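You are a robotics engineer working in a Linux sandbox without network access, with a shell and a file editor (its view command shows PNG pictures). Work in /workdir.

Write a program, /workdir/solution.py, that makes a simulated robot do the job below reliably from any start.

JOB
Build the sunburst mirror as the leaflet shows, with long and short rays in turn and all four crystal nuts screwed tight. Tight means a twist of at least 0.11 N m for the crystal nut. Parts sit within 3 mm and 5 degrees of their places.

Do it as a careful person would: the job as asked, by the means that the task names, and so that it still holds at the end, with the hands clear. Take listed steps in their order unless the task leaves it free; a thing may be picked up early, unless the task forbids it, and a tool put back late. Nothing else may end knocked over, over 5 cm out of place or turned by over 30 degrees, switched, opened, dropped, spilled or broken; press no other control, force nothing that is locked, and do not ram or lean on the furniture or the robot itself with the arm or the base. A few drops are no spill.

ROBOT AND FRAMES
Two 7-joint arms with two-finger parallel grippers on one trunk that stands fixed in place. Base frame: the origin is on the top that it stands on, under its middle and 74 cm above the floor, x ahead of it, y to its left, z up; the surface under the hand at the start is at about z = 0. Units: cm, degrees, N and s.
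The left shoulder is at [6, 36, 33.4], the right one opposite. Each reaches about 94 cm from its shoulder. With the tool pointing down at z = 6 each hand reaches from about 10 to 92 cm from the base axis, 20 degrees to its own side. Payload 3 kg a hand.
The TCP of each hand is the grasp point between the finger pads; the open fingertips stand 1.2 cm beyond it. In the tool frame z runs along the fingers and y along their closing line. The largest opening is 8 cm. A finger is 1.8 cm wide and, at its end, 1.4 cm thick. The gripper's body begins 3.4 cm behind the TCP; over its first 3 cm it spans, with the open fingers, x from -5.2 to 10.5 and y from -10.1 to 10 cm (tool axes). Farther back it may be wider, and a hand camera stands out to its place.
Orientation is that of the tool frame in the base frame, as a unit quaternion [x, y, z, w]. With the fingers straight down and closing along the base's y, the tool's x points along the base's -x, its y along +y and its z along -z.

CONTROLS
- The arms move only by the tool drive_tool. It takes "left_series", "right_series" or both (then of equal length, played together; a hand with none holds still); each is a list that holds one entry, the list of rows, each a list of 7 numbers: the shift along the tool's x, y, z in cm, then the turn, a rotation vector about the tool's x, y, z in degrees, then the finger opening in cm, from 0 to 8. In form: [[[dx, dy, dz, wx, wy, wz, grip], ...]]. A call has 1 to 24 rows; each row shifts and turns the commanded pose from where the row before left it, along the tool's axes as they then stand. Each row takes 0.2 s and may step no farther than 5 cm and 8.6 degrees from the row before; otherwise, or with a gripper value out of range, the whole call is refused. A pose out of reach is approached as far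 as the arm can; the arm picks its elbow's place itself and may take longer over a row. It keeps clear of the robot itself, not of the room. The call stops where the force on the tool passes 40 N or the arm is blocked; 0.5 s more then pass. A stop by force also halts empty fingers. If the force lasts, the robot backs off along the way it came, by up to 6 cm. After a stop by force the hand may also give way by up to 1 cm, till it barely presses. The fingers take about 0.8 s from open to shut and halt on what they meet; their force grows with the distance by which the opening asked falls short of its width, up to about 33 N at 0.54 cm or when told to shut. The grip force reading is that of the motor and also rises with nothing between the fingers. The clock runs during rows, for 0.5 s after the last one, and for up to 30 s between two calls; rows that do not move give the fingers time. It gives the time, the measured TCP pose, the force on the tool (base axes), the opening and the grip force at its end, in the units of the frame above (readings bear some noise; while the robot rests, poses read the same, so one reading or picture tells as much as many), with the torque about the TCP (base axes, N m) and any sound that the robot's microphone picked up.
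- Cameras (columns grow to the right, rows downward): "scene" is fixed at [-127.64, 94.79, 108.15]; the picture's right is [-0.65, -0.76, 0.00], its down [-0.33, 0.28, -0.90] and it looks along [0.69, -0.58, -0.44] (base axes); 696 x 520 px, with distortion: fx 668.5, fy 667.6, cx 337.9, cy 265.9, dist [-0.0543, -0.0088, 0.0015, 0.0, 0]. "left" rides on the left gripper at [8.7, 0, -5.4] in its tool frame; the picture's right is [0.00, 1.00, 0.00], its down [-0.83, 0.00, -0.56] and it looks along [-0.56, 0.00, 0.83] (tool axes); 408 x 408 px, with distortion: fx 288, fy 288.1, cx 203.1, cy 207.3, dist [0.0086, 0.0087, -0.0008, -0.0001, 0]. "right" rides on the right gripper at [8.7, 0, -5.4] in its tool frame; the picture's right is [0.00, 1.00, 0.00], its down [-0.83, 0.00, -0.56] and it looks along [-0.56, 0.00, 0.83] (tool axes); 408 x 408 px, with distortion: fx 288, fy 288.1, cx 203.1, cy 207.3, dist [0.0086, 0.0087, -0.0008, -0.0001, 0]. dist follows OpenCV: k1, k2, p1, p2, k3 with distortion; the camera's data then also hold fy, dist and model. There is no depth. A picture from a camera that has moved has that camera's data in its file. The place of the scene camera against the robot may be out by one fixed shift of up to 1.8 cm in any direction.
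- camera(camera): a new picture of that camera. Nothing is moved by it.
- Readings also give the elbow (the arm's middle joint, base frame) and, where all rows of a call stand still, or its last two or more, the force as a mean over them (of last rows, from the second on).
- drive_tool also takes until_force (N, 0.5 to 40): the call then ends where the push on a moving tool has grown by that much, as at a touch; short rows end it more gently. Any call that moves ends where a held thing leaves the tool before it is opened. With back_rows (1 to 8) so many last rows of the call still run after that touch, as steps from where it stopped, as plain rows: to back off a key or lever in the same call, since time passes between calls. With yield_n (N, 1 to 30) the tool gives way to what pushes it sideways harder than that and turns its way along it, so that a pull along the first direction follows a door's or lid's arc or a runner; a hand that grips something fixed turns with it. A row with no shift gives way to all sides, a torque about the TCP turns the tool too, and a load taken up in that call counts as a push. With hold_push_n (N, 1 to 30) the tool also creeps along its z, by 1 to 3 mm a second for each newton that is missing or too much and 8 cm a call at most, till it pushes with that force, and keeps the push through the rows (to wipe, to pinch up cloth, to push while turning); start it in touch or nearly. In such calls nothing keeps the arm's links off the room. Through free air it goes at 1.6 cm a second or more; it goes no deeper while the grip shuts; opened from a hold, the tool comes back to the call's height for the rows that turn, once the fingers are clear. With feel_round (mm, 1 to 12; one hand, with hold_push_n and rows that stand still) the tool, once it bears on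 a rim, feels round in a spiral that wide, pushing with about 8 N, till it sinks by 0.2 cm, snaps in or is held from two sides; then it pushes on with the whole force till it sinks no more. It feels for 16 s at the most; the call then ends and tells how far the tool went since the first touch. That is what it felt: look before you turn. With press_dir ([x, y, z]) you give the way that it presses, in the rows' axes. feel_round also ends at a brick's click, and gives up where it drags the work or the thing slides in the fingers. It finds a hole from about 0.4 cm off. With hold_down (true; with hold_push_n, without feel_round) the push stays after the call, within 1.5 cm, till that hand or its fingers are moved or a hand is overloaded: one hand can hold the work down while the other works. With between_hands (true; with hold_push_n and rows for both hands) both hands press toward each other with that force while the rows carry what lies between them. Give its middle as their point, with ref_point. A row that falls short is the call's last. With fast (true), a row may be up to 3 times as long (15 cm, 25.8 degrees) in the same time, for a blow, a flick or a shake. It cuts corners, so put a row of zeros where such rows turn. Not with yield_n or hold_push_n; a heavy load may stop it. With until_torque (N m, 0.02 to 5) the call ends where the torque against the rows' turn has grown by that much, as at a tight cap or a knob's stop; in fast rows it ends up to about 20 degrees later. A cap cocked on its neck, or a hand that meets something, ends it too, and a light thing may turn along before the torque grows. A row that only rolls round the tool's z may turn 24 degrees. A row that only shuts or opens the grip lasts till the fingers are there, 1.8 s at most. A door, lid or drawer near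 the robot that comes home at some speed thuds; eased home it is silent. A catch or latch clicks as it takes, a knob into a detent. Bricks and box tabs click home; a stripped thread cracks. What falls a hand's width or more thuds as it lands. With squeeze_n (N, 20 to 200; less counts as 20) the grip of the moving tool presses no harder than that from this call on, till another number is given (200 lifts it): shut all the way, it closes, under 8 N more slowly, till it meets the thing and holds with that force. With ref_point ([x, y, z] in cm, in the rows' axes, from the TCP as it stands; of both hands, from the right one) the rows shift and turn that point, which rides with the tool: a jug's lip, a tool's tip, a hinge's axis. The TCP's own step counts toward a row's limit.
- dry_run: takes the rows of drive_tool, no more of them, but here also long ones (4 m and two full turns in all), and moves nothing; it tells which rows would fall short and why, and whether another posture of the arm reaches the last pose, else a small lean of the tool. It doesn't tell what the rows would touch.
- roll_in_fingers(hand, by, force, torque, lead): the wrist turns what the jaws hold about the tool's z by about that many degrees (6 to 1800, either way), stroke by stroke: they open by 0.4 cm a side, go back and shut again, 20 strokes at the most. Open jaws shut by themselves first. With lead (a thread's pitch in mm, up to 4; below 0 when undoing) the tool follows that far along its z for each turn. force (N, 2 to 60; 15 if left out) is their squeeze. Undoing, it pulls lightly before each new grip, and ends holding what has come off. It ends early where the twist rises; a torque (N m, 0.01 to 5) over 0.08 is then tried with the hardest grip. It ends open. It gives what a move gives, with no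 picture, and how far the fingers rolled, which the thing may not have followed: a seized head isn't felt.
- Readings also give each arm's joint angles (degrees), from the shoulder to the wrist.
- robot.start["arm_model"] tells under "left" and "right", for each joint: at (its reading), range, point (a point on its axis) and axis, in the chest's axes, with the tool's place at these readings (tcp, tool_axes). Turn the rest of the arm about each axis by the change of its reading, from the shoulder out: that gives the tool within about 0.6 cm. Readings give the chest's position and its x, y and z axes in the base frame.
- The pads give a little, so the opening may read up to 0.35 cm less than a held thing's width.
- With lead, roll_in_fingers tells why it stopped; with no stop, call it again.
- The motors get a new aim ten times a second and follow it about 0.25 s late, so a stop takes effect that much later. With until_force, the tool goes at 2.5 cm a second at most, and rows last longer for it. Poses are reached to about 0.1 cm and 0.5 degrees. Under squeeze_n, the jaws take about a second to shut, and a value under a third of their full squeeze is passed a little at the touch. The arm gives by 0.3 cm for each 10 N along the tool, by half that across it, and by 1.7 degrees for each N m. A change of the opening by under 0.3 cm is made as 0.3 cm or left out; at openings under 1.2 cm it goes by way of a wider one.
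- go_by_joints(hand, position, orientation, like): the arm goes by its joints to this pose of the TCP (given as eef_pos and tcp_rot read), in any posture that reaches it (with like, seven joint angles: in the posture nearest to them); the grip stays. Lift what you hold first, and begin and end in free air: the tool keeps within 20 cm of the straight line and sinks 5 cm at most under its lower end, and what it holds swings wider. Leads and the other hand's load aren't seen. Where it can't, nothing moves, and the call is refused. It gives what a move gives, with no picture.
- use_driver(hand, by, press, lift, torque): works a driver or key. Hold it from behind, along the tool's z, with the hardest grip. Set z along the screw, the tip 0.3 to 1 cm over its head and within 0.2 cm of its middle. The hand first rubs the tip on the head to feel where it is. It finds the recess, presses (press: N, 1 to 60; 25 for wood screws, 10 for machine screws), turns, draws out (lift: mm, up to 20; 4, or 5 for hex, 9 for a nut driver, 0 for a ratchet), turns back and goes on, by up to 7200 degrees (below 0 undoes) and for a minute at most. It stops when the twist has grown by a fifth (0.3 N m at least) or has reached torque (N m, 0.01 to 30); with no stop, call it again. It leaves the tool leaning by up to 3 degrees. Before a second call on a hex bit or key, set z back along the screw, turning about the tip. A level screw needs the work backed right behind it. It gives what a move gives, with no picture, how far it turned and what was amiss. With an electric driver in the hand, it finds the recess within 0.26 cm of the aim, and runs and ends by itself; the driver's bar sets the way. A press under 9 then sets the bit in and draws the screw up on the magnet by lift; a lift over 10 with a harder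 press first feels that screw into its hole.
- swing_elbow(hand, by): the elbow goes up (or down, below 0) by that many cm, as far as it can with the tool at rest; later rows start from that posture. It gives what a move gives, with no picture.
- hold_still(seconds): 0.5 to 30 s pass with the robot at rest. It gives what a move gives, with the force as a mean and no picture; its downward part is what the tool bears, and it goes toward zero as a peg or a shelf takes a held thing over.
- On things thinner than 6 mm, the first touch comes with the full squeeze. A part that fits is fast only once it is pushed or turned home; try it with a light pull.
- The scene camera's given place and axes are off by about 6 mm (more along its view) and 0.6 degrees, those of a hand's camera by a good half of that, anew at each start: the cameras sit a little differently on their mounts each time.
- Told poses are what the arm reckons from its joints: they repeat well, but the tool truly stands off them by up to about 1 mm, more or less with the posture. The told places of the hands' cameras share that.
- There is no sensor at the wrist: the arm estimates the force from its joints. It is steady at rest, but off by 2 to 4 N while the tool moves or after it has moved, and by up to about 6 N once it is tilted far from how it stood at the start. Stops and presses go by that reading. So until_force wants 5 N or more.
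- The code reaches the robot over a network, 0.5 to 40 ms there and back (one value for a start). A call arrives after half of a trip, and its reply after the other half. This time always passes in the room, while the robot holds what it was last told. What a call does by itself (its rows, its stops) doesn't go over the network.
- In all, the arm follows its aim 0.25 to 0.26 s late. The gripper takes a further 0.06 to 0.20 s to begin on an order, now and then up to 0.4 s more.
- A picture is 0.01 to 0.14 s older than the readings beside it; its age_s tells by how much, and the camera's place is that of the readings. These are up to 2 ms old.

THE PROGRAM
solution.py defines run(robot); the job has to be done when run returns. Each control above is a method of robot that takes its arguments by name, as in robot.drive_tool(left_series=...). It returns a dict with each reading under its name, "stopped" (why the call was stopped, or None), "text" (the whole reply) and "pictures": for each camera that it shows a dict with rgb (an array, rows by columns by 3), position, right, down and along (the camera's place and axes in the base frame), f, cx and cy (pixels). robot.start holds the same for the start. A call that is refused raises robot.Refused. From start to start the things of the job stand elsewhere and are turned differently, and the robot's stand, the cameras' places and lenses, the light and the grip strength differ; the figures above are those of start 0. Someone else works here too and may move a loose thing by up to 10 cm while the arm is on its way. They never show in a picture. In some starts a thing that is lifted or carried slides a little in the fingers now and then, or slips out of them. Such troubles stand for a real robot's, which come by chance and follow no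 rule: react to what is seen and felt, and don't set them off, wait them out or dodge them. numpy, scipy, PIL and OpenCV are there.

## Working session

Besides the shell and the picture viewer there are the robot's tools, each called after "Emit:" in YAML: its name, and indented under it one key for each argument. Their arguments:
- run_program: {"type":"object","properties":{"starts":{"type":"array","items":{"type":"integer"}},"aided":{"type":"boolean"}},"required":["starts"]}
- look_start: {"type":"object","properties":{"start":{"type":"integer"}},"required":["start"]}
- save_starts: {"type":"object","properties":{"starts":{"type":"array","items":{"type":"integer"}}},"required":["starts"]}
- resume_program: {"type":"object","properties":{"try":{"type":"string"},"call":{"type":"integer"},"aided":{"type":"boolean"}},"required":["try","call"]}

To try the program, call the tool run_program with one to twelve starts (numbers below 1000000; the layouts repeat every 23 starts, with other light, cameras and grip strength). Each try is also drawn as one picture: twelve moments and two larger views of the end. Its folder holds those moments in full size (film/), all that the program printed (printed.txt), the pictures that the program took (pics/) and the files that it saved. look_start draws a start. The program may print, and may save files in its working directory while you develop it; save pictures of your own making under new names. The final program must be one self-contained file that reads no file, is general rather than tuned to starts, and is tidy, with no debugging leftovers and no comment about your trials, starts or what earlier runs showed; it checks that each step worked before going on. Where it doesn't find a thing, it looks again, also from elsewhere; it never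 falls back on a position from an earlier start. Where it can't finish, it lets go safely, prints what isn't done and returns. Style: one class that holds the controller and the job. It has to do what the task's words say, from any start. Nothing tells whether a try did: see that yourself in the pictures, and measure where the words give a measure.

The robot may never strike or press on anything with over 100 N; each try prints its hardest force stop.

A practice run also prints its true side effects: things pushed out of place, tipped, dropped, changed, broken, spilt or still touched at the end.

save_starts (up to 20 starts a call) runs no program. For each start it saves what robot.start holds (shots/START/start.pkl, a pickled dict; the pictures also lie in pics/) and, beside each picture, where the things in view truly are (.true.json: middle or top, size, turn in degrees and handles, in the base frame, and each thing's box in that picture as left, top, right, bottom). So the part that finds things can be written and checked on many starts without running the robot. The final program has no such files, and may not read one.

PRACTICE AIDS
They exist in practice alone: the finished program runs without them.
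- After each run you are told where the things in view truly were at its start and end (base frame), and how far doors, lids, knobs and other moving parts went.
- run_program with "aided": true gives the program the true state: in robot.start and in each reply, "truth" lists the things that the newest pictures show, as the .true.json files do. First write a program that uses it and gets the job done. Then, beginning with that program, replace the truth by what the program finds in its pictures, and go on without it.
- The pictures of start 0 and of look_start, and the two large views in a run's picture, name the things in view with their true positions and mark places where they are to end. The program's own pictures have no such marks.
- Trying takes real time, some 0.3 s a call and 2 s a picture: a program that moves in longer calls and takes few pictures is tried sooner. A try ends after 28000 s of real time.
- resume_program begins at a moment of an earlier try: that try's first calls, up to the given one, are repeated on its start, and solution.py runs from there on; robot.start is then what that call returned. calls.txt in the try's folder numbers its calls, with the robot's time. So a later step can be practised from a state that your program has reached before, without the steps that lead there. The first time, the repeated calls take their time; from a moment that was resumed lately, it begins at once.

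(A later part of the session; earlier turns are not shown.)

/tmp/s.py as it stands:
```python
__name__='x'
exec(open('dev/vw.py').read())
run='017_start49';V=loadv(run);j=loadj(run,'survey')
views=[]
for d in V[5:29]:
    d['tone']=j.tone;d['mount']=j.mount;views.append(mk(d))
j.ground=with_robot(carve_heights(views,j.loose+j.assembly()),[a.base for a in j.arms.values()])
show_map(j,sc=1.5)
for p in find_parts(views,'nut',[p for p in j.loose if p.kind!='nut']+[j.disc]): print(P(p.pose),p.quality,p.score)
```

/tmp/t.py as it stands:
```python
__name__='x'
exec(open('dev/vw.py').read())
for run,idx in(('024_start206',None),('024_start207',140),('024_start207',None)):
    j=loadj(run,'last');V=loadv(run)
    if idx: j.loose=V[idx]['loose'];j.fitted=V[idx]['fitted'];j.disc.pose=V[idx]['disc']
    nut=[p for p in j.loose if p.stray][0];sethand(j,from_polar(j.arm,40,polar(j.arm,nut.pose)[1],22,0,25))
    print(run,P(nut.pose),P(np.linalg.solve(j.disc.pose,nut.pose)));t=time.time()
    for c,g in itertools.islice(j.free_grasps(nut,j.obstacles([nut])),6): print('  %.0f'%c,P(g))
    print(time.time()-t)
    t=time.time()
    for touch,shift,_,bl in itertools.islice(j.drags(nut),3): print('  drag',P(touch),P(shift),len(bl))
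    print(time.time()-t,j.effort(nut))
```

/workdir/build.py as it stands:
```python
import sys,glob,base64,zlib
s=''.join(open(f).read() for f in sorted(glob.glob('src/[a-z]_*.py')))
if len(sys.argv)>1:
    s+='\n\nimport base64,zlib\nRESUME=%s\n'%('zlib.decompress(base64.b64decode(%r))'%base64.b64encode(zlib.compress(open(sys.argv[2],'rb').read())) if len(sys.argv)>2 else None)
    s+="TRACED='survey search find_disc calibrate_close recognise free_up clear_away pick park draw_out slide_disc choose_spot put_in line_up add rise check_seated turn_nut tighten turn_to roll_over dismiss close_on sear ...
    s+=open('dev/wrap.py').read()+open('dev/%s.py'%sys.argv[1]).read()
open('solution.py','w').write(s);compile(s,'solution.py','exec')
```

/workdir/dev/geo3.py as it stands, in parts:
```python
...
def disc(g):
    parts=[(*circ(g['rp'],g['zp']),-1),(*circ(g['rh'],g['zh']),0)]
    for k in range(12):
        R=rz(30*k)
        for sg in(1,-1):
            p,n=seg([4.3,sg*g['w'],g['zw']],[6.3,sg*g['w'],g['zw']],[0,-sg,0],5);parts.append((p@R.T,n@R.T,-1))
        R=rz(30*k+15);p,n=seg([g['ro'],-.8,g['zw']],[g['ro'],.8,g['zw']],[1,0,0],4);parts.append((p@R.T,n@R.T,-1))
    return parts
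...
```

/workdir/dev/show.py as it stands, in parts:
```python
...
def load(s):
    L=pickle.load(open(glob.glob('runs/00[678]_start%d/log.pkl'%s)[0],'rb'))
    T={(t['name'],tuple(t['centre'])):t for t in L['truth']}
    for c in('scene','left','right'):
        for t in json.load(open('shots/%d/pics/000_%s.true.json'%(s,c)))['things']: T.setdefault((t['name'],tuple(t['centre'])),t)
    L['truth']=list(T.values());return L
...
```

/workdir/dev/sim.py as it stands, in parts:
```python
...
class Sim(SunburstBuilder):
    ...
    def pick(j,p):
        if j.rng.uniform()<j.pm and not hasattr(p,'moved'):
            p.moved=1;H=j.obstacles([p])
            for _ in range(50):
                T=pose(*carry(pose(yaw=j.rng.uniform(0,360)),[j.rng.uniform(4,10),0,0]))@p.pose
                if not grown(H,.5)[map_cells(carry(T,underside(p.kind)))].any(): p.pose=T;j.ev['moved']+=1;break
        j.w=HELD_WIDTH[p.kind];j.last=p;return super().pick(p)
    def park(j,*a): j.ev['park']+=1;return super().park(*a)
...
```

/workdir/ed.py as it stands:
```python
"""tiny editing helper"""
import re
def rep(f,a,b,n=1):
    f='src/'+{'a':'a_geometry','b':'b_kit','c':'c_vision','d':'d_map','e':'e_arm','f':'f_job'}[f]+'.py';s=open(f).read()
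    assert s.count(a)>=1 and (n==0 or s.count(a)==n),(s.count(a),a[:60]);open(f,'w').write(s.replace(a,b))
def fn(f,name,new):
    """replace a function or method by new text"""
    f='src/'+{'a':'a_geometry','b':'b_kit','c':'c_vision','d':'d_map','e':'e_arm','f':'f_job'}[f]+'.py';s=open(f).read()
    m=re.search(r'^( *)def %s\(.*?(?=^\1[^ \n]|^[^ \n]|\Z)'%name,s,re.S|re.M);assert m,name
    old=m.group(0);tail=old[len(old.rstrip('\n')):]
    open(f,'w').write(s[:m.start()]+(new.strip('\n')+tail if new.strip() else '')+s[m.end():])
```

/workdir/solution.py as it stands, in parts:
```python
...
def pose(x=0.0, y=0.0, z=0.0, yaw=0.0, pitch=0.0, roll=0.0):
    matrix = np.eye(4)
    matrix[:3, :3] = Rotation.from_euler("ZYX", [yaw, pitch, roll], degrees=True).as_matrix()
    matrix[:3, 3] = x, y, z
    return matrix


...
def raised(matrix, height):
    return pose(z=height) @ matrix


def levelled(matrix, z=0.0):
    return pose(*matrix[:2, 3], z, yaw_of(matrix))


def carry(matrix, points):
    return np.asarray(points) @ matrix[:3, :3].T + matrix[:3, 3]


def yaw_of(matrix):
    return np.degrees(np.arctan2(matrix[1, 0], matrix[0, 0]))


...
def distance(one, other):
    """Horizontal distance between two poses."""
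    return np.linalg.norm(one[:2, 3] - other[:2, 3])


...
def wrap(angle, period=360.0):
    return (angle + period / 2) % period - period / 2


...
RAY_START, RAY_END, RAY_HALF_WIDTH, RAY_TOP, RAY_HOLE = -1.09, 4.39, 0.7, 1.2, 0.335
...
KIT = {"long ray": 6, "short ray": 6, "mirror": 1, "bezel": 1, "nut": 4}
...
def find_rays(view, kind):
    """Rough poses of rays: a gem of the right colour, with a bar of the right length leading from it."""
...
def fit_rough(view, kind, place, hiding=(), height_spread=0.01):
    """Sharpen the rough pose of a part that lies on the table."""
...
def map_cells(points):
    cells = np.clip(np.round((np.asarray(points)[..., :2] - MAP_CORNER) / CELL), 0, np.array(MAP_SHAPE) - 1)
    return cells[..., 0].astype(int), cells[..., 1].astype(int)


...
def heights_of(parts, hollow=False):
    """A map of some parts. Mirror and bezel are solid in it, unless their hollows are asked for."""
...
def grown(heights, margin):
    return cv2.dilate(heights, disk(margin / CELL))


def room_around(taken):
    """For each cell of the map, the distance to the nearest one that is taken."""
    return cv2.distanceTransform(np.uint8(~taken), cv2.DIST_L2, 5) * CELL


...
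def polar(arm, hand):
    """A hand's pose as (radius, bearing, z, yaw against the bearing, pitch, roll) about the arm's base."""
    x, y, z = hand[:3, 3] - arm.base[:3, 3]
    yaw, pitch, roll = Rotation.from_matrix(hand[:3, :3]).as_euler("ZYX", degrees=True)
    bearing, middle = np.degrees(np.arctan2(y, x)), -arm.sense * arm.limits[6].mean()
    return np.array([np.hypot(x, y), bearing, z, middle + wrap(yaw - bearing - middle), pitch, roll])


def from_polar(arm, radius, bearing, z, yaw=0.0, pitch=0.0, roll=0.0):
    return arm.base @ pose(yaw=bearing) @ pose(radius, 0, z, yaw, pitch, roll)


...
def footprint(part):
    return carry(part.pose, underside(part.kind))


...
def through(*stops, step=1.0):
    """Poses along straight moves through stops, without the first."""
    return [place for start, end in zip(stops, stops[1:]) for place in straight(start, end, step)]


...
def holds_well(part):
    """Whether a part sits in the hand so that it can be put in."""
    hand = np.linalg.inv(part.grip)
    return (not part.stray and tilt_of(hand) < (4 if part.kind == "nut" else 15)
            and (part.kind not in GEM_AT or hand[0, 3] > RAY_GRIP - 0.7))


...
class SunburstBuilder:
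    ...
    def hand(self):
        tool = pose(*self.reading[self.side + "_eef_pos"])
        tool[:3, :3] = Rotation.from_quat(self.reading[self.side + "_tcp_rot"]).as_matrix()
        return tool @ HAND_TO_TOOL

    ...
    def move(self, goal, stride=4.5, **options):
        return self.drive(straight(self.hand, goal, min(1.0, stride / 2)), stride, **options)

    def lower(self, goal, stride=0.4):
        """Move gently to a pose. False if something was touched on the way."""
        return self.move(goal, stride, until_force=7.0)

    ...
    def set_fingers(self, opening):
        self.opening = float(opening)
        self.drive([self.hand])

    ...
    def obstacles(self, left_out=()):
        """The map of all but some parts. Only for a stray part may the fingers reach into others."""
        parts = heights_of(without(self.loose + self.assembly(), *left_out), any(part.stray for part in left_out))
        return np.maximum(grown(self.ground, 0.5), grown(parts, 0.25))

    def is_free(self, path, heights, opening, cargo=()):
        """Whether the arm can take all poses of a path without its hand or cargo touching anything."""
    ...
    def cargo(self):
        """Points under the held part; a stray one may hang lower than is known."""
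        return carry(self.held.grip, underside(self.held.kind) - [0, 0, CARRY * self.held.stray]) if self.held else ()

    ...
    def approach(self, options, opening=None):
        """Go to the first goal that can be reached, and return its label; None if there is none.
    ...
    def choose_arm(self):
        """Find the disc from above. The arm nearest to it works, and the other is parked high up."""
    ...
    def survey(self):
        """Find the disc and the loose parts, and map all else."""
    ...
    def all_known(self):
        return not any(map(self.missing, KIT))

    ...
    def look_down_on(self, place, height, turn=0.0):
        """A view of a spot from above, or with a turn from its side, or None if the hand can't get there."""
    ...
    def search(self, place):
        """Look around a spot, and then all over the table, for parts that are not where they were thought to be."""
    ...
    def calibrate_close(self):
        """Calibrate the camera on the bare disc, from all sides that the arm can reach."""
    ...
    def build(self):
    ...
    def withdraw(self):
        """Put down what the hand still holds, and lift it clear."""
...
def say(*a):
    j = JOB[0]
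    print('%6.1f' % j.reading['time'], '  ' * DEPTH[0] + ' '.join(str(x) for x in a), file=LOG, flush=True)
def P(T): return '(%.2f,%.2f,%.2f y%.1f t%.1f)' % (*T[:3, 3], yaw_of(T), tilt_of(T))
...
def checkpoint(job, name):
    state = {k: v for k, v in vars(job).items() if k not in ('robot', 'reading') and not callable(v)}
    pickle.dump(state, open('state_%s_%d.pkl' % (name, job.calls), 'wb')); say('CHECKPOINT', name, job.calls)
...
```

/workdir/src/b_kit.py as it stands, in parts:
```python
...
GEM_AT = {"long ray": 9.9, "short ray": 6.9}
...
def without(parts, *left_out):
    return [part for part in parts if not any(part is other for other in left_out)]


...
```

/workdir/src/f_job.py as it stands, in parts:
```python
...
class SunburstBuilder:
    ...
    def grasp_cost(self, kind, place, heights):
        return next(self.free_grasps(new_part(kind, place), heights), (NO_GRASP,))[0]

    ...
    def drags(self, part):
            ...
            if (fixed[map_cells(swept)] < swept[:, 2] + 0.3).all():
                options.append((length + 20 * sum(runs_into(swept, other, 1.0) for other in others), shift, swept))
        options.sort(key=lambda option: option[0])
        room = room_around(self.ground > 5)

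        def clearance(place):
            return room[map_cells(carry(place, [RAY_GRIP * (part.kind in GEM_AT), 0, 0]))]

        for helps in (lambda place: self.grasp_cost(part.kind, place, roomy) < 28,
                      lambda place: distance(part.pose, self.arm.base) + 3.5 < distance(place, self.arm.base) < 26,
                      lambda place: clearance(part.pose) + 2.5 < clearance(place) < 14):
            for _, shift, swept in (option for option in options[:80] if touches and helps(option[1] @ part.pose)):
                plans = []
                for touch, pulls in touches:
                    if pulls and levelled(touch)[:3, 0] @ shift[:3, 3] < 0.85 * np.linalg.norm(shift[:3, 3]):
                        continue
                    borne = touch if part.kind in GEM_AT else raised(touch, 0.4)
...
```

```bash
cd /workdir && export OMP_NUM_THREADS=1 OPENBLAS_NUM_THREADS=1 && cat > /tmp/e.py <<'EOF'
import sys;sys.path.insert(0,'.')
from ed import *
rep('f','''self.grasp_cost(part.kind, place, roomy) < 28,''','''self.grasp_cost(part.kind, place, roomy) < (28 if part.kind in GEM_AT else 48),''')
EOF
python /tmp/e.py; python /tmp/t.py | grep -v "^  [0-9]"; cat dev/m7.py | head -50; python -c "
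print([ (s,s%23) for s in range(100,159) if s%23 in (0,1,3,5,6,7,8,10,11,12,13,14,15,18,19,22)])"
```

```text
024_start206 (44.45,-52.65,0.17 y-168.9 t0.1) (-43.88,-35.12,0.16 y143.0 t0.1)
0.07296061515808105
  drag (44.45,-52.65,3.13 y-25.9 t0.0) (0.00,4.00,0.00 y0.0 t0.0) 0
  drag (44.45,-52.65,3.13 y-25.9 t0.0) (-1.04,3.86,0.00 y0.0 t0.0) 0
  drag (44.45,-52.65,3.13 y-25.9 t0.0) (-2.00,3.46,0.00 y0.0 t0.0) 0
0.4311501979827881 22.105837595293764
024_start207 (27.12,-10.71,0.54 y50.3 t1.1) (-1.93,10.41,0.58 y-115.7 t1.2)
0.10685610771179199
  drag (26.67,-11.25,3.64 y50.1 t10.0) (-1.04,-3.86,0.00 y0.0 t0.0) 0
  drag (26.67,-11.25,3.64 y50.1 t10.0) (-0.00,-4.00,0.00 y0.0 t0.0) 0
  drag (26.67,-11.25,3.64 y50.1 t10.0) (1.81,-6.76,0.00 y0.0 t0.0) 0
0.6475210189819336 85.41927947518346
024_start207 (28.06,-11.97,-0.04 y50.8 t0.7) (-3.21,11.21,-0.00 y-114.9 t0.7)
0.13022899627685547
  drag (27.59,-12.49,3.06 y47.7 t10.0) (-2.00,-3.46,0.00 y0.0 t0.0) 0
  drag (27.59,-12.49,3.06 y47.7 t10.0) (-1.04,-3.86,0.00 y0.0 t0.0) 0
  drag (27.59,-12.49,3.06 y47.7 t10.0) (-0.00,-4.00,0.00 y0.0 t0.0) 0
0.353701114654541 128.78107308161663
def trial(self,ray,side,d,press,end):
    brink = levelled(ray.pose) @ pose(2.0, side * (0.65 - self.opening / 2), 1.2)
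    arc = [brink @ pose(*carry(pose(roll=-side * angle), [0, -side * d, 1.3])) for angle in range(0, end, 5)]
    self.move(raised(arc[0], 0.5))
    if press>1:
        self.drive([self.hand],rests=4,hold_push_n=press)
        z=self.hand[2,3]-arc[0][2,3]
        self.drive([raised(place, z) for place in arc], 0.12,hold_push_n=press)
    else:
        self.lower(raised(arc[0], -0.3), 0.1)
        pressed = self.hand[2, 3] - arc[0][2, 3] - press
        self.drive([raised(place, pressed) for place in arc], 0.15)
    self.move(raised(self.hand, 2))
def main(j):
    j.choose_arm();j.survey();j.calibrate_close();j.spot=levelled(j.disc.pose)
    rng=np.random.default_rng(int(abs(j.disc.pose[0,3]*1000)))
    for kind in GEM_AT:
        ray=min((p for p in j.loose if p.kind==kind),key=j.effort)
        if not j.pick(ray): continue
        ray.rolled=1;j.park();side=1;home=ray.pose
        opts=[(.25,.15,86),(.35,.15,86),(.25,.25,86),(.35,.25,86),(.45,.25,86),(.2,6.,86),(.35,6.,86),(.5,6.,86)]*2
        for k in list(rng.permutation(len(opts)))+[0]:
            j.move(levelled(ray.pose)@pose(RAY_GRIP,0,1.5+HOVER))
            v=j.look()
            f=max((fit_stray([v],kind,levelled(ray.pose)@pose(0,y)) for y in (0,.5,-.5,1,-1,1.6,-1.6)),key=lambda f:f.quality)
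            moved=offset(levelled(ray.pose),levelled(f.pose));ray.pose=f.pose
            st=roll_of(v,ray);hole=_fit([v],kind,f.pose,(.5,.5,.3,2,5,8),(4,3,2)).quality
            side=-1 if offset(home,levelled(ray.pose))[1]>0 else 1
            say('STATE v%d'%v.number,'q%.2f'%f.quality,'hole%.2f'%hole,st,'moved %.2f %.1f'%(moved[1],moved[5]),'next',opts[k],side)
            if f.quality<.6: break
            trial(j,ray,side,*opts[k])
    j.rise()
[(100, 8), (102, 10), (103, 11), (104, 12), (105, 13), (106, 14), (107, 15), (110, 18), (111, 19), (114, 22), (115, 0), (116, 1), (118, 3), (120, 5), (121, 6), (122, 7), (123, 8), (125, 10), (126, 11), (127, 12), (128, 13), (129, 14), (130, 15), (133, 18), (134, 19), (137, 22), (138, 0), (139, 1), (141, 3), (143, 5), (144, 6), (145, 7), (146, 8), (148, 10), (149, 11), (150, 12), (151, 13), (152, 14), (153, 15), (156, 18), (157, 19)]
```

```bash
cd /workdir && export OMP_NUM_THREADS=1 OPENBLAS_NUM_THREADS=1 && cat > dev/exp8.py <<'EOF'
def drag_trial(j,ray,touch,shift,variant):
    fine,pre,stride,op={0:(0,.25,1.,0),1:(1,.14,.4,0),2:(1,.14,1.,0),3:(1,.07,.4,0),4:(1,.14,.4,.6),5:(1,.25,.4,0)}[variant]
    ev=[]
    def note(tag):
        s=j.reading['stopped'] or ''
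        if 'limit at' in s: ev.append(tag+s.split('limit at ')[1].split(' ')[0])
        elif s and tag!='L': ev.append(tag+'u')
    if not j.approach([(True,touch@pose(z=3),touch,shift@touch)],op): return None
    j.move(raised(touch,1.3),2.)
    if fine: j.lower(raised(touch,.75));note('A')
    pressed=not j.lower(touch,.1 if fine else .25);note('L');z=j.hand[2,3]-touch[2,3]
    start=raised(j.hand,-pre*pressed);j.move(start);note('P');f0=j.reading[j.side+'_force'][2]
    j.move(shift@start,stride,until_force=20. if variant==0 else 15.);note('D');f1=j.reading[j.side+'_force'][2]
    went=(j.hand-touch)[:2,3];j.move(raised(j.hand,3))
    return ev,z,f0,f1,went
def drag_mode(j,rng):
    for kind in GEM_AT:
        for _ in range(3):
            ray=min((p for p in j.loose if p.kind==kind),key=j.effort)
            if j.pick(ray): break
        ray.rolled=1;j.park();ray.rolled=0;ray.stray=False;home=ray.pose
        if not any(ray is p for p in j.loose): continue
        for n in range(26):
            variant=[0,1,2,3,4,5,1,3][n%8];H=j.obstacles([ray])
            for _ in range(200):
                pitch=rng.choice([0,10,10,-10,22,32]);yaw=polar(j.arm,ray.pose@pose(x=3))[1]+rng.uniform(-40,40)
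                touch=pose(*carry(ray.pose,(2.3,0,RAY_TOP-.4)),yaw,pitch)@pose(-.9*np.sign(pitch),0,1.2)
                shift=pose(*carry(pose(yaw=rng.uniform(0,360)),[4,0,0]))
                if distance(shift@ray.pose,home)<6 and j.is_free(through(touch@pose(z=6),touch,shift@touch),H,.6) and not grown(H,.5)[map_cells(carry(shift,footprint(ray)))].any(): break
            else: break
            r=drag_trial(j,ray,touch,shift,variant)
            if r is None: continue
            before=ray.pose;ev,z,f0,f1,went=r
            v=j.look_down_on(pose(*went)@before,14)
            if v is None: break
            c=[fit_rough(v,kind,s) for s in find_rays(v,kind) if distance(s,pose(*went/2)@before)<4.5]
            if not c or max(f.quality for f in c)<.6: say('LOST');break
            ray.pose=levelled(max(c,key=lambda f:f.quality).pose)
            got=(carry(ray.pose,[2.3,0,0])-carry(before,[2.3,0,0]))@shift[:3,3]/4
            say('DRAG var',variant,'pitch',pitch,'dir %.0f'%wrap(np.degrees(np.arctan2(shift[1,3],shift[0,3]))-yaw),'z %.2f f0 %.0f f1 %.0f went %.1f got %.1f turn %.0f'%(z,f0,f1,np.linalg.norm(went),got,wrap(yaw_of(ray.pose)-yaw_of(before))),'ev',','.join(ev))
def topple(j,rng,over):
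    H=j.obstacles();room=room_around(j.ground>0);near=rng.uniform()<.5
    for _ in range(3000):
        if over: xy=carry(j.disc.pose@pose(yaw=rng.uniform(0,360)),[rng.uniform(3,12),0,0])[:2];z=7.5+rng.uniform(0,.7)
        else:
            xy=from_polar(j.arm,rng.uniform(30,60),rng.uniform(-80,80),0)[:2,3];z=4.2
            if near and room[map_cells(np.r_[xy,0])]>8: continue
        tip=15 if over else 38
        goal=pose(*xy,z,polar(j.arm,pose(*xy))[1]+rng.uniform(-40,40),rng.choice([-tip*.75,tip]),rng.uniform(-15,15))
        if j.is_free([goal,raised(goal,4)],H,3.4,j.cargo()) and j.approach([(True,goal)]): break
        if j.slipped: break
    say('DROP',P(j.hand@j.held.grip))
    j.set_fingers(3.6);place=j.hand@j.held.grip;j.held=None;j.move(raised(j.hand,4),2.);j.search(place)
def nut_mode(j,rng,over,end):
    while j.reading['time']<end and KIT['nut']:
        try:
            if not j.held:
                if not j.all_known(): j.search(j.hand)
                if not j.pick(min((p for p in j.loose if p.kind.endswith('nut')),key=j.effort)): continue
            j.mirages=[];j.missed=[];t=j.reading['time'];topple(j,rng,over);p=j.loose[-1]
            say('FOUND',p.kind,P(p.pose),'disc',P(np.linalg.solve(j.disc.pose,p.pose)))
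            for n in range(12):
                if j.pick(j.loose[-1]):
                    if holds_well(j.held): say('RECOVERED',n,'%.0f s'%(j.reading['time']-t));break
                    say('PARK',j.held.kind,P(j.held.grip),'w%.2f'%j.width);j.park()
            else: raise RuntimeError('too many')
        except RuntimeError as e:
            say('FAILED',e)
            if j.held: j.withdraw()
            if j.all_known():
                p=j.loose.pop();j.ground=np.maximum(j.ground,heights_of([p]))
            KIT['nut']-=1
def main(j):
    key=tuple(round(float(x),2) for x in j.robot.start['pictures']['scene']['position'])
    seed,mode=MODES[key];rng=np.random.default_rng(seed);say('MODE',mode);print('MODE',mode)
    try:
        if mode=='over':
            j.lacking=lambda:[k for k,n in dict(KIT,nut=0).items() if sum(p.kind==k for p in j.fitted)<n];j.tighten_nuts=lambda:None
            j.build();nut_mode(j,rng,True,1750)
        else:
            j.choose_arm();j.survey();j.calibrate_close();j.spot=levelled(j.disc.pose)
            drag_mode(j,rng) if mode=='drag' else nut_mode(j,rng,False,1400)
    finally:
        if j.ground is not None: checkpoint(j,'last')
        j.withdraw()
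EOF
cat > dev/mk8.py <<'EOF'
import sys,pickle
modes={}
for a in sys.argv[1:]:
    s,m=a.split(':');st=pickle.load(open(f'shots/{s}/start.pkl','rb'))
    modes[tuple(round(float(x),2) for x in st['pictures']['scene']['position'])]=(int(s),m)
open('dev/m8.py','w').write('MODES=%r\n'%modes+open('dev/exp8.py').read())
EOF
python dev/mk8.py 100:drag 102:drag 103:drag 105:drag 106:table 111:table 108:table 114:over 115:over 116:over 120:over 121:over && python build.py m8 && (timeout 300 python dev/sim.py 0 0 9 2>&1 | tail -8 & timeout 300 python dev/sim.py 0 0 21 2>&1 | tail -8; wait); python -m pyflakes solution.py 2>&1 | head
```

```text
    ~~~~~~~~~~^^^^^^^^^^^^^
  File "src/f_job.py", line 150, in drive
    self.call("drive_tool", **self.series(stops[first:first + 25]), **options)
    ~~~~~~~~~^^^^^^^^^^^^^^^^^^^^^^^^^^^^^^^^^^^^^^^^^^^^^^^^^^^^^^^^^^^^^^^^^
  File "/workdir/dev/sim.py", line 17, in call
    j.sethand(T@HAND_TO_TOOL);j.reading[j.side+'_width']=max(j.opening,j.w if j.opening==0 else 0)
                                                         ~~~^^^^^^^^^^^^^^^^^^^^^^^^^^^^^^^^^^^^^^
TypeError: '>' not supported between instances of 'tuple' and 'float'
    ~~~~~~~~~~^^^^^^^^^^^^^
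  File "src/f_job.py", line 150, in drive
    self.call("drive_tool", **self.series(stops[first:first + 25]), **options)
    ~~~~~~~~~^^^^^^^^^^^^^^^^^^^^^^^^^^^^^^^^^^^^^^^^^^^^^^^^^^^^^^^^^^^^^^^^^
  File "/workdir/dev/sim.py", line 17, in call
    j.sethand(T@HAND_TO_TOOL);j.reading[j.side+'_width']=max(j.opening,j.w if j.opening==0 else 0)
                                                         ~~~^^^^^^^^^^^^^^^^^^^^^^^^^^^^^^^^^^^^^^
TypeError: '>' not supported between instances of 'tuple' and 'float'
python3.13: No module named pyflakes
```

```bash
cd /workdir && export OMP_NUM_THREADS=1 OPENBLAS_NUM_THREADS=1 && sed -i -E 's/HELD_WIDTH\[([a-z.]+)\]/np.mean(HELD_WIDTH[\1])/' dev/sim.py && grep -n "HELD_WIDTH" dev/sim.py | cut -c1-200; (timeout 300 python dev/sim.py 0 0 9 2>&1 | tail -8 & timeout 300 python dev/sim.py 0 0 21 2>&1 | tail -8; wait)
```

```text
37:        j.w=np.mean(HELD_WIDTH[p.kind]);j.last=p;return super().pick(p)
9 r 18 spot [45. 64.] {'park': 9, 'high': np.int64(0), 'slide': 1, 'reloc': 1, 'drag10/2.1': 1} z>2: 0.40 of 1812 16s ok
21 l 18 spot [ 57. -50.] {'park': 9, 'high': np.int64(0), 'slide': 1, 'reloc': 5, 'drag-9/2.1': 1, 'drag50/1.9': 1, 'drag50/2.3': 1, 'noik': 2, 'drag31/2.3': 1, 'drag10/2.1': 1} z>2: 0.59 of 1550 30s ok
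```

```bash
cd /workdir && sed -i 's/for n in range(26):/for n in range(2):/; s/nut_mode(j,rng,False,1400)/nut_mode(j,rng,False,260)/' solution.py
```

```text
(no output)
```

Emit:
run_program:
  starts: [100,106,111]

```text
start 100: the program ran to its end; ended at 193 s after 144 calls; force stops 0; side effects: none; picture: runs/025_start100/film.png
truly, at the start (base frame, cm): backing disc middle [30.5, -28.9, 1.7], turned -108.0 degrees; short silver ray middle [15.3, -8.5, 0.6], turned 100.0 degrees; long gold ray middle [26.4, -6.0, 0.6], turned 92.0 degrees; short silver ray middle [32.1, -7.5, 0.6], turned 86.0 degrees; long gold ray middle [36.2, -6.1, 0.6], turned 92.0 degrees; short silver ray middle [43.7, -7.5, 0.6], turned 68.0 degrees; long gold ray middle [15.3, -57.6, 0.6], turned -120.0 degrees; short silver ray middle [23.1, -58.9, 0.6], turned -76.0 degrees; long gold ray middle [28.2, -57.9, 0.6], turned -81.0 degrees; short silver ray middle [32.2, -56.9, 0.6], turned -90.0 degrees; long gold ray middle [35.3, -57.8, 0.6], turned -89.0 degrees; short silver ray middle [42.9, -47.6, 0.6], turned -119.0 degrees; gold-rimmed mirror middle [41.4, -74.7, 0.8], turned -119.0 degrees; copper bezel middle [32.4, 11.5, 0.8], turned -73.0 degrees; crystal nut middle [9.9, -66.4, 1.6], turned -113.0 degrees; crystal nut middle [17.9, -76.4, 1.6], turned -76.0 degrees
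truly, at the end (base frame, cm): backing disc middle [30.5, -28.9, 1.7], turned -108.0 degrees; short silver ray middle [15.3, -8.5, 0.6], turned 100.0 degrees; long gold ray middle [26.4, -6.0, 0.6], turned 92.0 degrees; short silver ray middle [32.7, -5.0, 0.6], turned -4.0 degrees; long gold ray middle [43.5, 0.9, 0.6], turned 21.0 degrees; short silver ray middle [43.7, -7.5, 0.6], turned 68.0 degrees; long gold ray middle [15.3, -57.6, 0.6], turned -120.0 degrees; short silver ray middle [23.1, -58.9, 0.6], turned -76.0 degrees; long gold ray middle [28.2, -57.9, 0.6], turned -81.0 degrees; short silver ray middle [32.2, -56.9, 0.6], turned -90.0 degrees; long gold ray middle [35.3, -57.8, 0.6], turned -89.0 degrees; short silver ray middle [42.9, -47.6, 0.6], turned -119.0 degrees; gold-rimmed mirror middle [41.4, -74.7, 0.8], turned -119.0 degrees; copper bezel middle [32.4, 11.5, 0.8], turned -73.0 degrees; crystal nut middle [9.9, -66.4, 1.6], turned -113.0 degrees; crystal nut middle [17.9, -76.4, 1.6], turned -76.0 degrees
MODE drag
t 193.2 fitted 0 cpu 24

start 106: the program ran to its end; ended at 331 s after 264 calls; force stops 0; side effects: none; picture: runs/025_start106/film.png
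truly, at the start (base frame, cm): backing disc middle [28.0, -36.4, 1.7], turned -123.0 degrees; long gold ray middle [8.9, -10.6, 0.6], turned 88.0 degrees; long gold ray middle [15.5, -8.6, 0.6], turned 120.0 degrees; long gold ray middle [49.3, -13.2, 0.6], turned 116.0 degrees; short silver ray middle [38.6, -11.5, 0.6], turned 89.0 degrees; long gold ray middle [15.1, -61.2, 0.6], turned -71.0 degrees; short silver ray middle [21.8, -58.4, 0.6], turned -76.0 degrees; long gold ray middle [27.7, -58.0, 0.6], turned -89.0 degrees; short silver ray middle [32.7, -57.4, 0.6], turned -88.0 degrees; long gold ray middle [36.8, -60.7, 0.6], turned -95.0 degrees; short silver ray middle [42.8, -61.5, 0.6], turned -103.0 degrees; gold-rimmed mirror middle [37.7, -77.8, 0.8], turned -120.0 degrees; copper bezel middle [28.3, 13.7, 0.8], turned -60.0 degrees; crystal nut middle [13.2, -71.9, 1.6], turned -106.0 degrees; crystal nut middle [20.3, -72.0, 1.6], turned -108.0 degrees; crystal nut middle [26.5, -68.7, 1.6], turned -92.0 degrees
truly, at the end (base frame, cm): backing disc middle [28.0, -36.4, 1.7], turned -123.0 degrees; long gold ray middle [8.9, -10.6, 0.6], turned 88.0 degrees; short silver ray middle [25.3, -6.2, 0.6], turned 79.0 degrees; long gold ray middle [15.5, -8.7, 0.6], turned 121.0 degrees; short silver ray middle [33.6, -7.1, 0.6], turned 81.0 degrees; long gold ray middle [49.3, -13.2, 0.6], turned 116.0 degrees; short silver ray middle [38.6, -11.5, 0.6], turned 89.0 degrees; long gold ray middle [15.1, -61.2, 0.6], turned -71.0 degrees; short silver ray middle [21.8, -58.4, 0.6], turned -76.0 degrees; long gold ray middle [27.4, -58.0, 0.6], turned -87.0 degrees; short silver ray middle [19.9, -1.0, 0.6], turned 45.0 degrees; long gold ray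 middle [36.8, -60.7, 0.6], turned -95.0 degrees; short silver ray middle [42.8, -61.5, 0.6], turned -103.0 degrees; gold-rimmed mirror middle [37.7, -77.8, 0.8], turned -120.0 degrees; copper bezel middle [28.3, 13.7, 0.8], turned -60.0 degrees; crystal nut middle [13.2, -71.9, 1.6], turned -106.0 degrees
MODE table
t 331.2 fitted 0 cpu 46

start 111: the program ran to its end; ended at 286 s after 224 calls; force stops 0; side effects: none; picture: runs/025_start111/film.png
truly, at the start (base frame, cm): backing disc middle [29.0, -29.0, 1.7], turned -100.0 degrees; long gold ray middle [10.0, -15.1, 0.6], turned 62.0 degrees; short silver ray middle [22.1, -10.1, 0.6], turned 116.0 degrees; long gold ray middle [28.6, -6.8, 0.6], turned 86.0 degrees; short silver ray middle [32.2, -9.1, 0.6], turned 90.0 degrees; long gold ray middle [36.9, -7.3, 0.6], turned 83.0 degrees; short silver ray middle [42.2, -6.2, 0.6], turned 110.0 degrees; long gold ray middle [12.7, -52.2, 0.6], turned -96.0 degrees; short silver ray middle [23.6, -58.6, 0.6], turned -95.0 degrees; long gold ray middle [19.1, -51.4, 0.6], turned -85.0 degrees; short silver ray middle [31.3, -62.0, 0.6], turned -102.0 degrees; long gold ray middle [27.1, -53.6, 0.6], turned -91.0 degrees; short silver ray middle [37.7, -50.3, 0.6], turned -59.0 degrees; gold-rimmed mirror middle [41.6, -73.7, 0.8], turned -84.0 degrees; copper bezel middle [33.3, 12.0, 0.8], turned -123.0 degrees; crystal nut middle [12.1, -64.6, 1.6], turned -72.0 degrees
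truly, at the end (base frame, cm): backing disc middle [29.0, -29.0, 1.7], turned -100.0 degrees; long gold ray middle [10.0, -15.1, 0.6], turned 62.0 degrees; short silver ray middle [22.1, -10.1, 0.6], turned 116.0 degrees; long gold ray middle [28.6, -6.8, 0.6], turned 86.0 degrees; short silver ray middle [32.2, -9.1, 0.6], turned 90.0 degrees; long gold ray middle [36.9, -7.3, 0.6], turned 83.0 degrees; short silver ray middle [42.2, -6.2, 0.6], turned 110.0 degrees; long gold ray middle [27.1, -53.6, 0.6], turned -91.0 degrees; short silver ray middle [37.7, -50.3, 0.6], turned -59.0 degrees; gold-rimmed mirror middle [41.6, -73.7, 0.8], turned -84.0 degrees; copper bezel middle [33.3, 12.0, 0.8], turned -123.0 degrees; crystal nut middle [17.6, -3.7, 1.6], turned -63.0 degrees; white pearl drop middle [21.0, 33.7, 3.5], turned -90.0 degrees; crystal finial middle [30.0, 30.5, 1.9], turned -90.0 degrees; pink pearl drop middle [21.0, 37.3, 3.5], turned -90.0 degrees; copper stem middle [37.5, 35.5, 6.3], turned -90.0 degrees
MODE table
t 285.6 fitted 0 cpu 39
```

```bash
cd /workdir; grep -hE "DRAG|LOST" runs/025_start100/dev.log; for s in 106 111; do echo == $s; grep -hE "DROP|FOUND|RECOV|PARK|FAILED|Trace|dismiss|draw_out" runs/025_start$s/dev.log | sed -E 's/ +/ /g'; done
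```

```text
 127.5 DRAG var 0 pitch 22 dir 50 z 0.43 f0 6 f1 14 went 4.0 got 3.9 turn -0 ev 
 143.0 DRAG var 1 pitch 32 dir -105 z 0.44 f0 5 f1 10 went 3.9 got 4.0 turn 0 ev 
 174.5 DRAG var 0 pitch 22 dir 10 z 0.44 f0 6 f1 17 went 4.1 got 3.9 turn -0 ev 
 191.2 DRAG var 1 pitch 0 dir 177 z 0.43 f0 4 f1 7 went 3.9 got 4.0 turn -0 ev 
== 106
 93.8 DROP (30.53,-64.91,1.96 y15.3 t39.4)
 107.3 FOUND lying nut (33.59,-67.24,-0.06 y-40.2 t0.4) disc (-22.61,-21.74,-0.06 y-96.7 t0.4)
 120.5 PARK lying nut (-0.00,0.60,-1.42 y90.0 t0.0) w3.06
 139.0 PARK nut (-0.58,0.00,-2.24 y25.1 t28.0) w1.98
 167.2 RECOVERED 2 76 s
 169.4 DROP (28.93,-54.55,1.94 y34.0 t40.0)
 181.9 FOUND lying nut (29.61,-57.80,0.05 y-65.3 t0.9) disc (-16.96,-13.19,0.04 y-121.8 t0.9)
 209.9 RECOVERED 1 43 s
 223.6 DROP (13.55,-4.17,1.19 y114.5 t30.2)
 232.3 FOUND short ray (16.80,-2.93,0.00 y130.2 t0.0) disc (21.72,27.77,-0.01 y73.7 t0.0)
 252.0 PARK short ray (-3.10,0.00,-1.50 y0.0 t0.0) w1.33
 285.4 dismiss short ray(17.11,-2.98,0.00 y46.2 t0.0)
 324.9 RECOVERED 4 115 s
== 111
 99.2 DROP (47.95,-47.31,1.83 y90.2 t28.9)
 111.7 FOUND nut (44.06,-42.76,0.00 y33.4 t0.0) disc (-10.85,-17.21,0.00 y-46.4 t0.0)
 115.8 dismiss nut(44.06,-42.76,0.00 y33.4 t0.0)
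 139.4 PARK lying nut (-0.07,-0.60,-1.41 y-90.0 t0.0) w3.12
 158.5 PARK nut (-0.63,0.00,-2.19 y25.1 t28.0) w1.98
 189.8 RECOVERED 3 96 s
 195.9 DROP (30.73,-21.02,1.90 y101.9 t38.8)
 204.1 FOUND nut (34.71,-15.21,0.00 y30.1 t0.0) disc (14.57,-3.09,0.01 y-49.6 t0.0)
 207.6 dismiss nut(34.71,-15.21,0.00 y30.1 t0.0)
 232.8 PARK lying nut (0.33,0.00,-1.59 y0.0 t12.0) w1.98
 251.3 PARK nut (-0.56,0.00,-2.20 y25.1 t28.0) w1.98
 279.7 RECOVERED 3 90 s
```

```bash
cd /workdir && python - <<'EOF'
s=open('dev/exp8.py').read()
s=s.replace("topple(j,rng,over);p=j.loose[-1]","topple(j,rng,over);p=last()").replace("if j.pick(j.loose[-1]):","if not j.all_known(): j.search(j.hand)\n                if j.pick(last()):").replace("p=j.loose.pop();","p=last();j.loose=without(j.loose,p);")
s=s.replace("def nut_mode(j,rng,over,end):\n","def nut_mode(j,rng,over,end):\n    last=lambda:[p for p in j.loose if p.kind.endswith('nut')][-1]\n").replace("nut_mode(j,rng,False,1400)","nut_mode(j,rng,False,1200)").replace("nut_mode(j,rng,True,1750)","nut_mode(j,rng,True,1650)")
open('dev/exp8.py','w').write(s)
EOF
python dev/mk8.py 100:drag 102:drag 103:drag 105:drag 106:table 111:table 108:table 114:over 115:over 116:over 120:over 121:over && python build.py m8
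```

```text
(no output)
```

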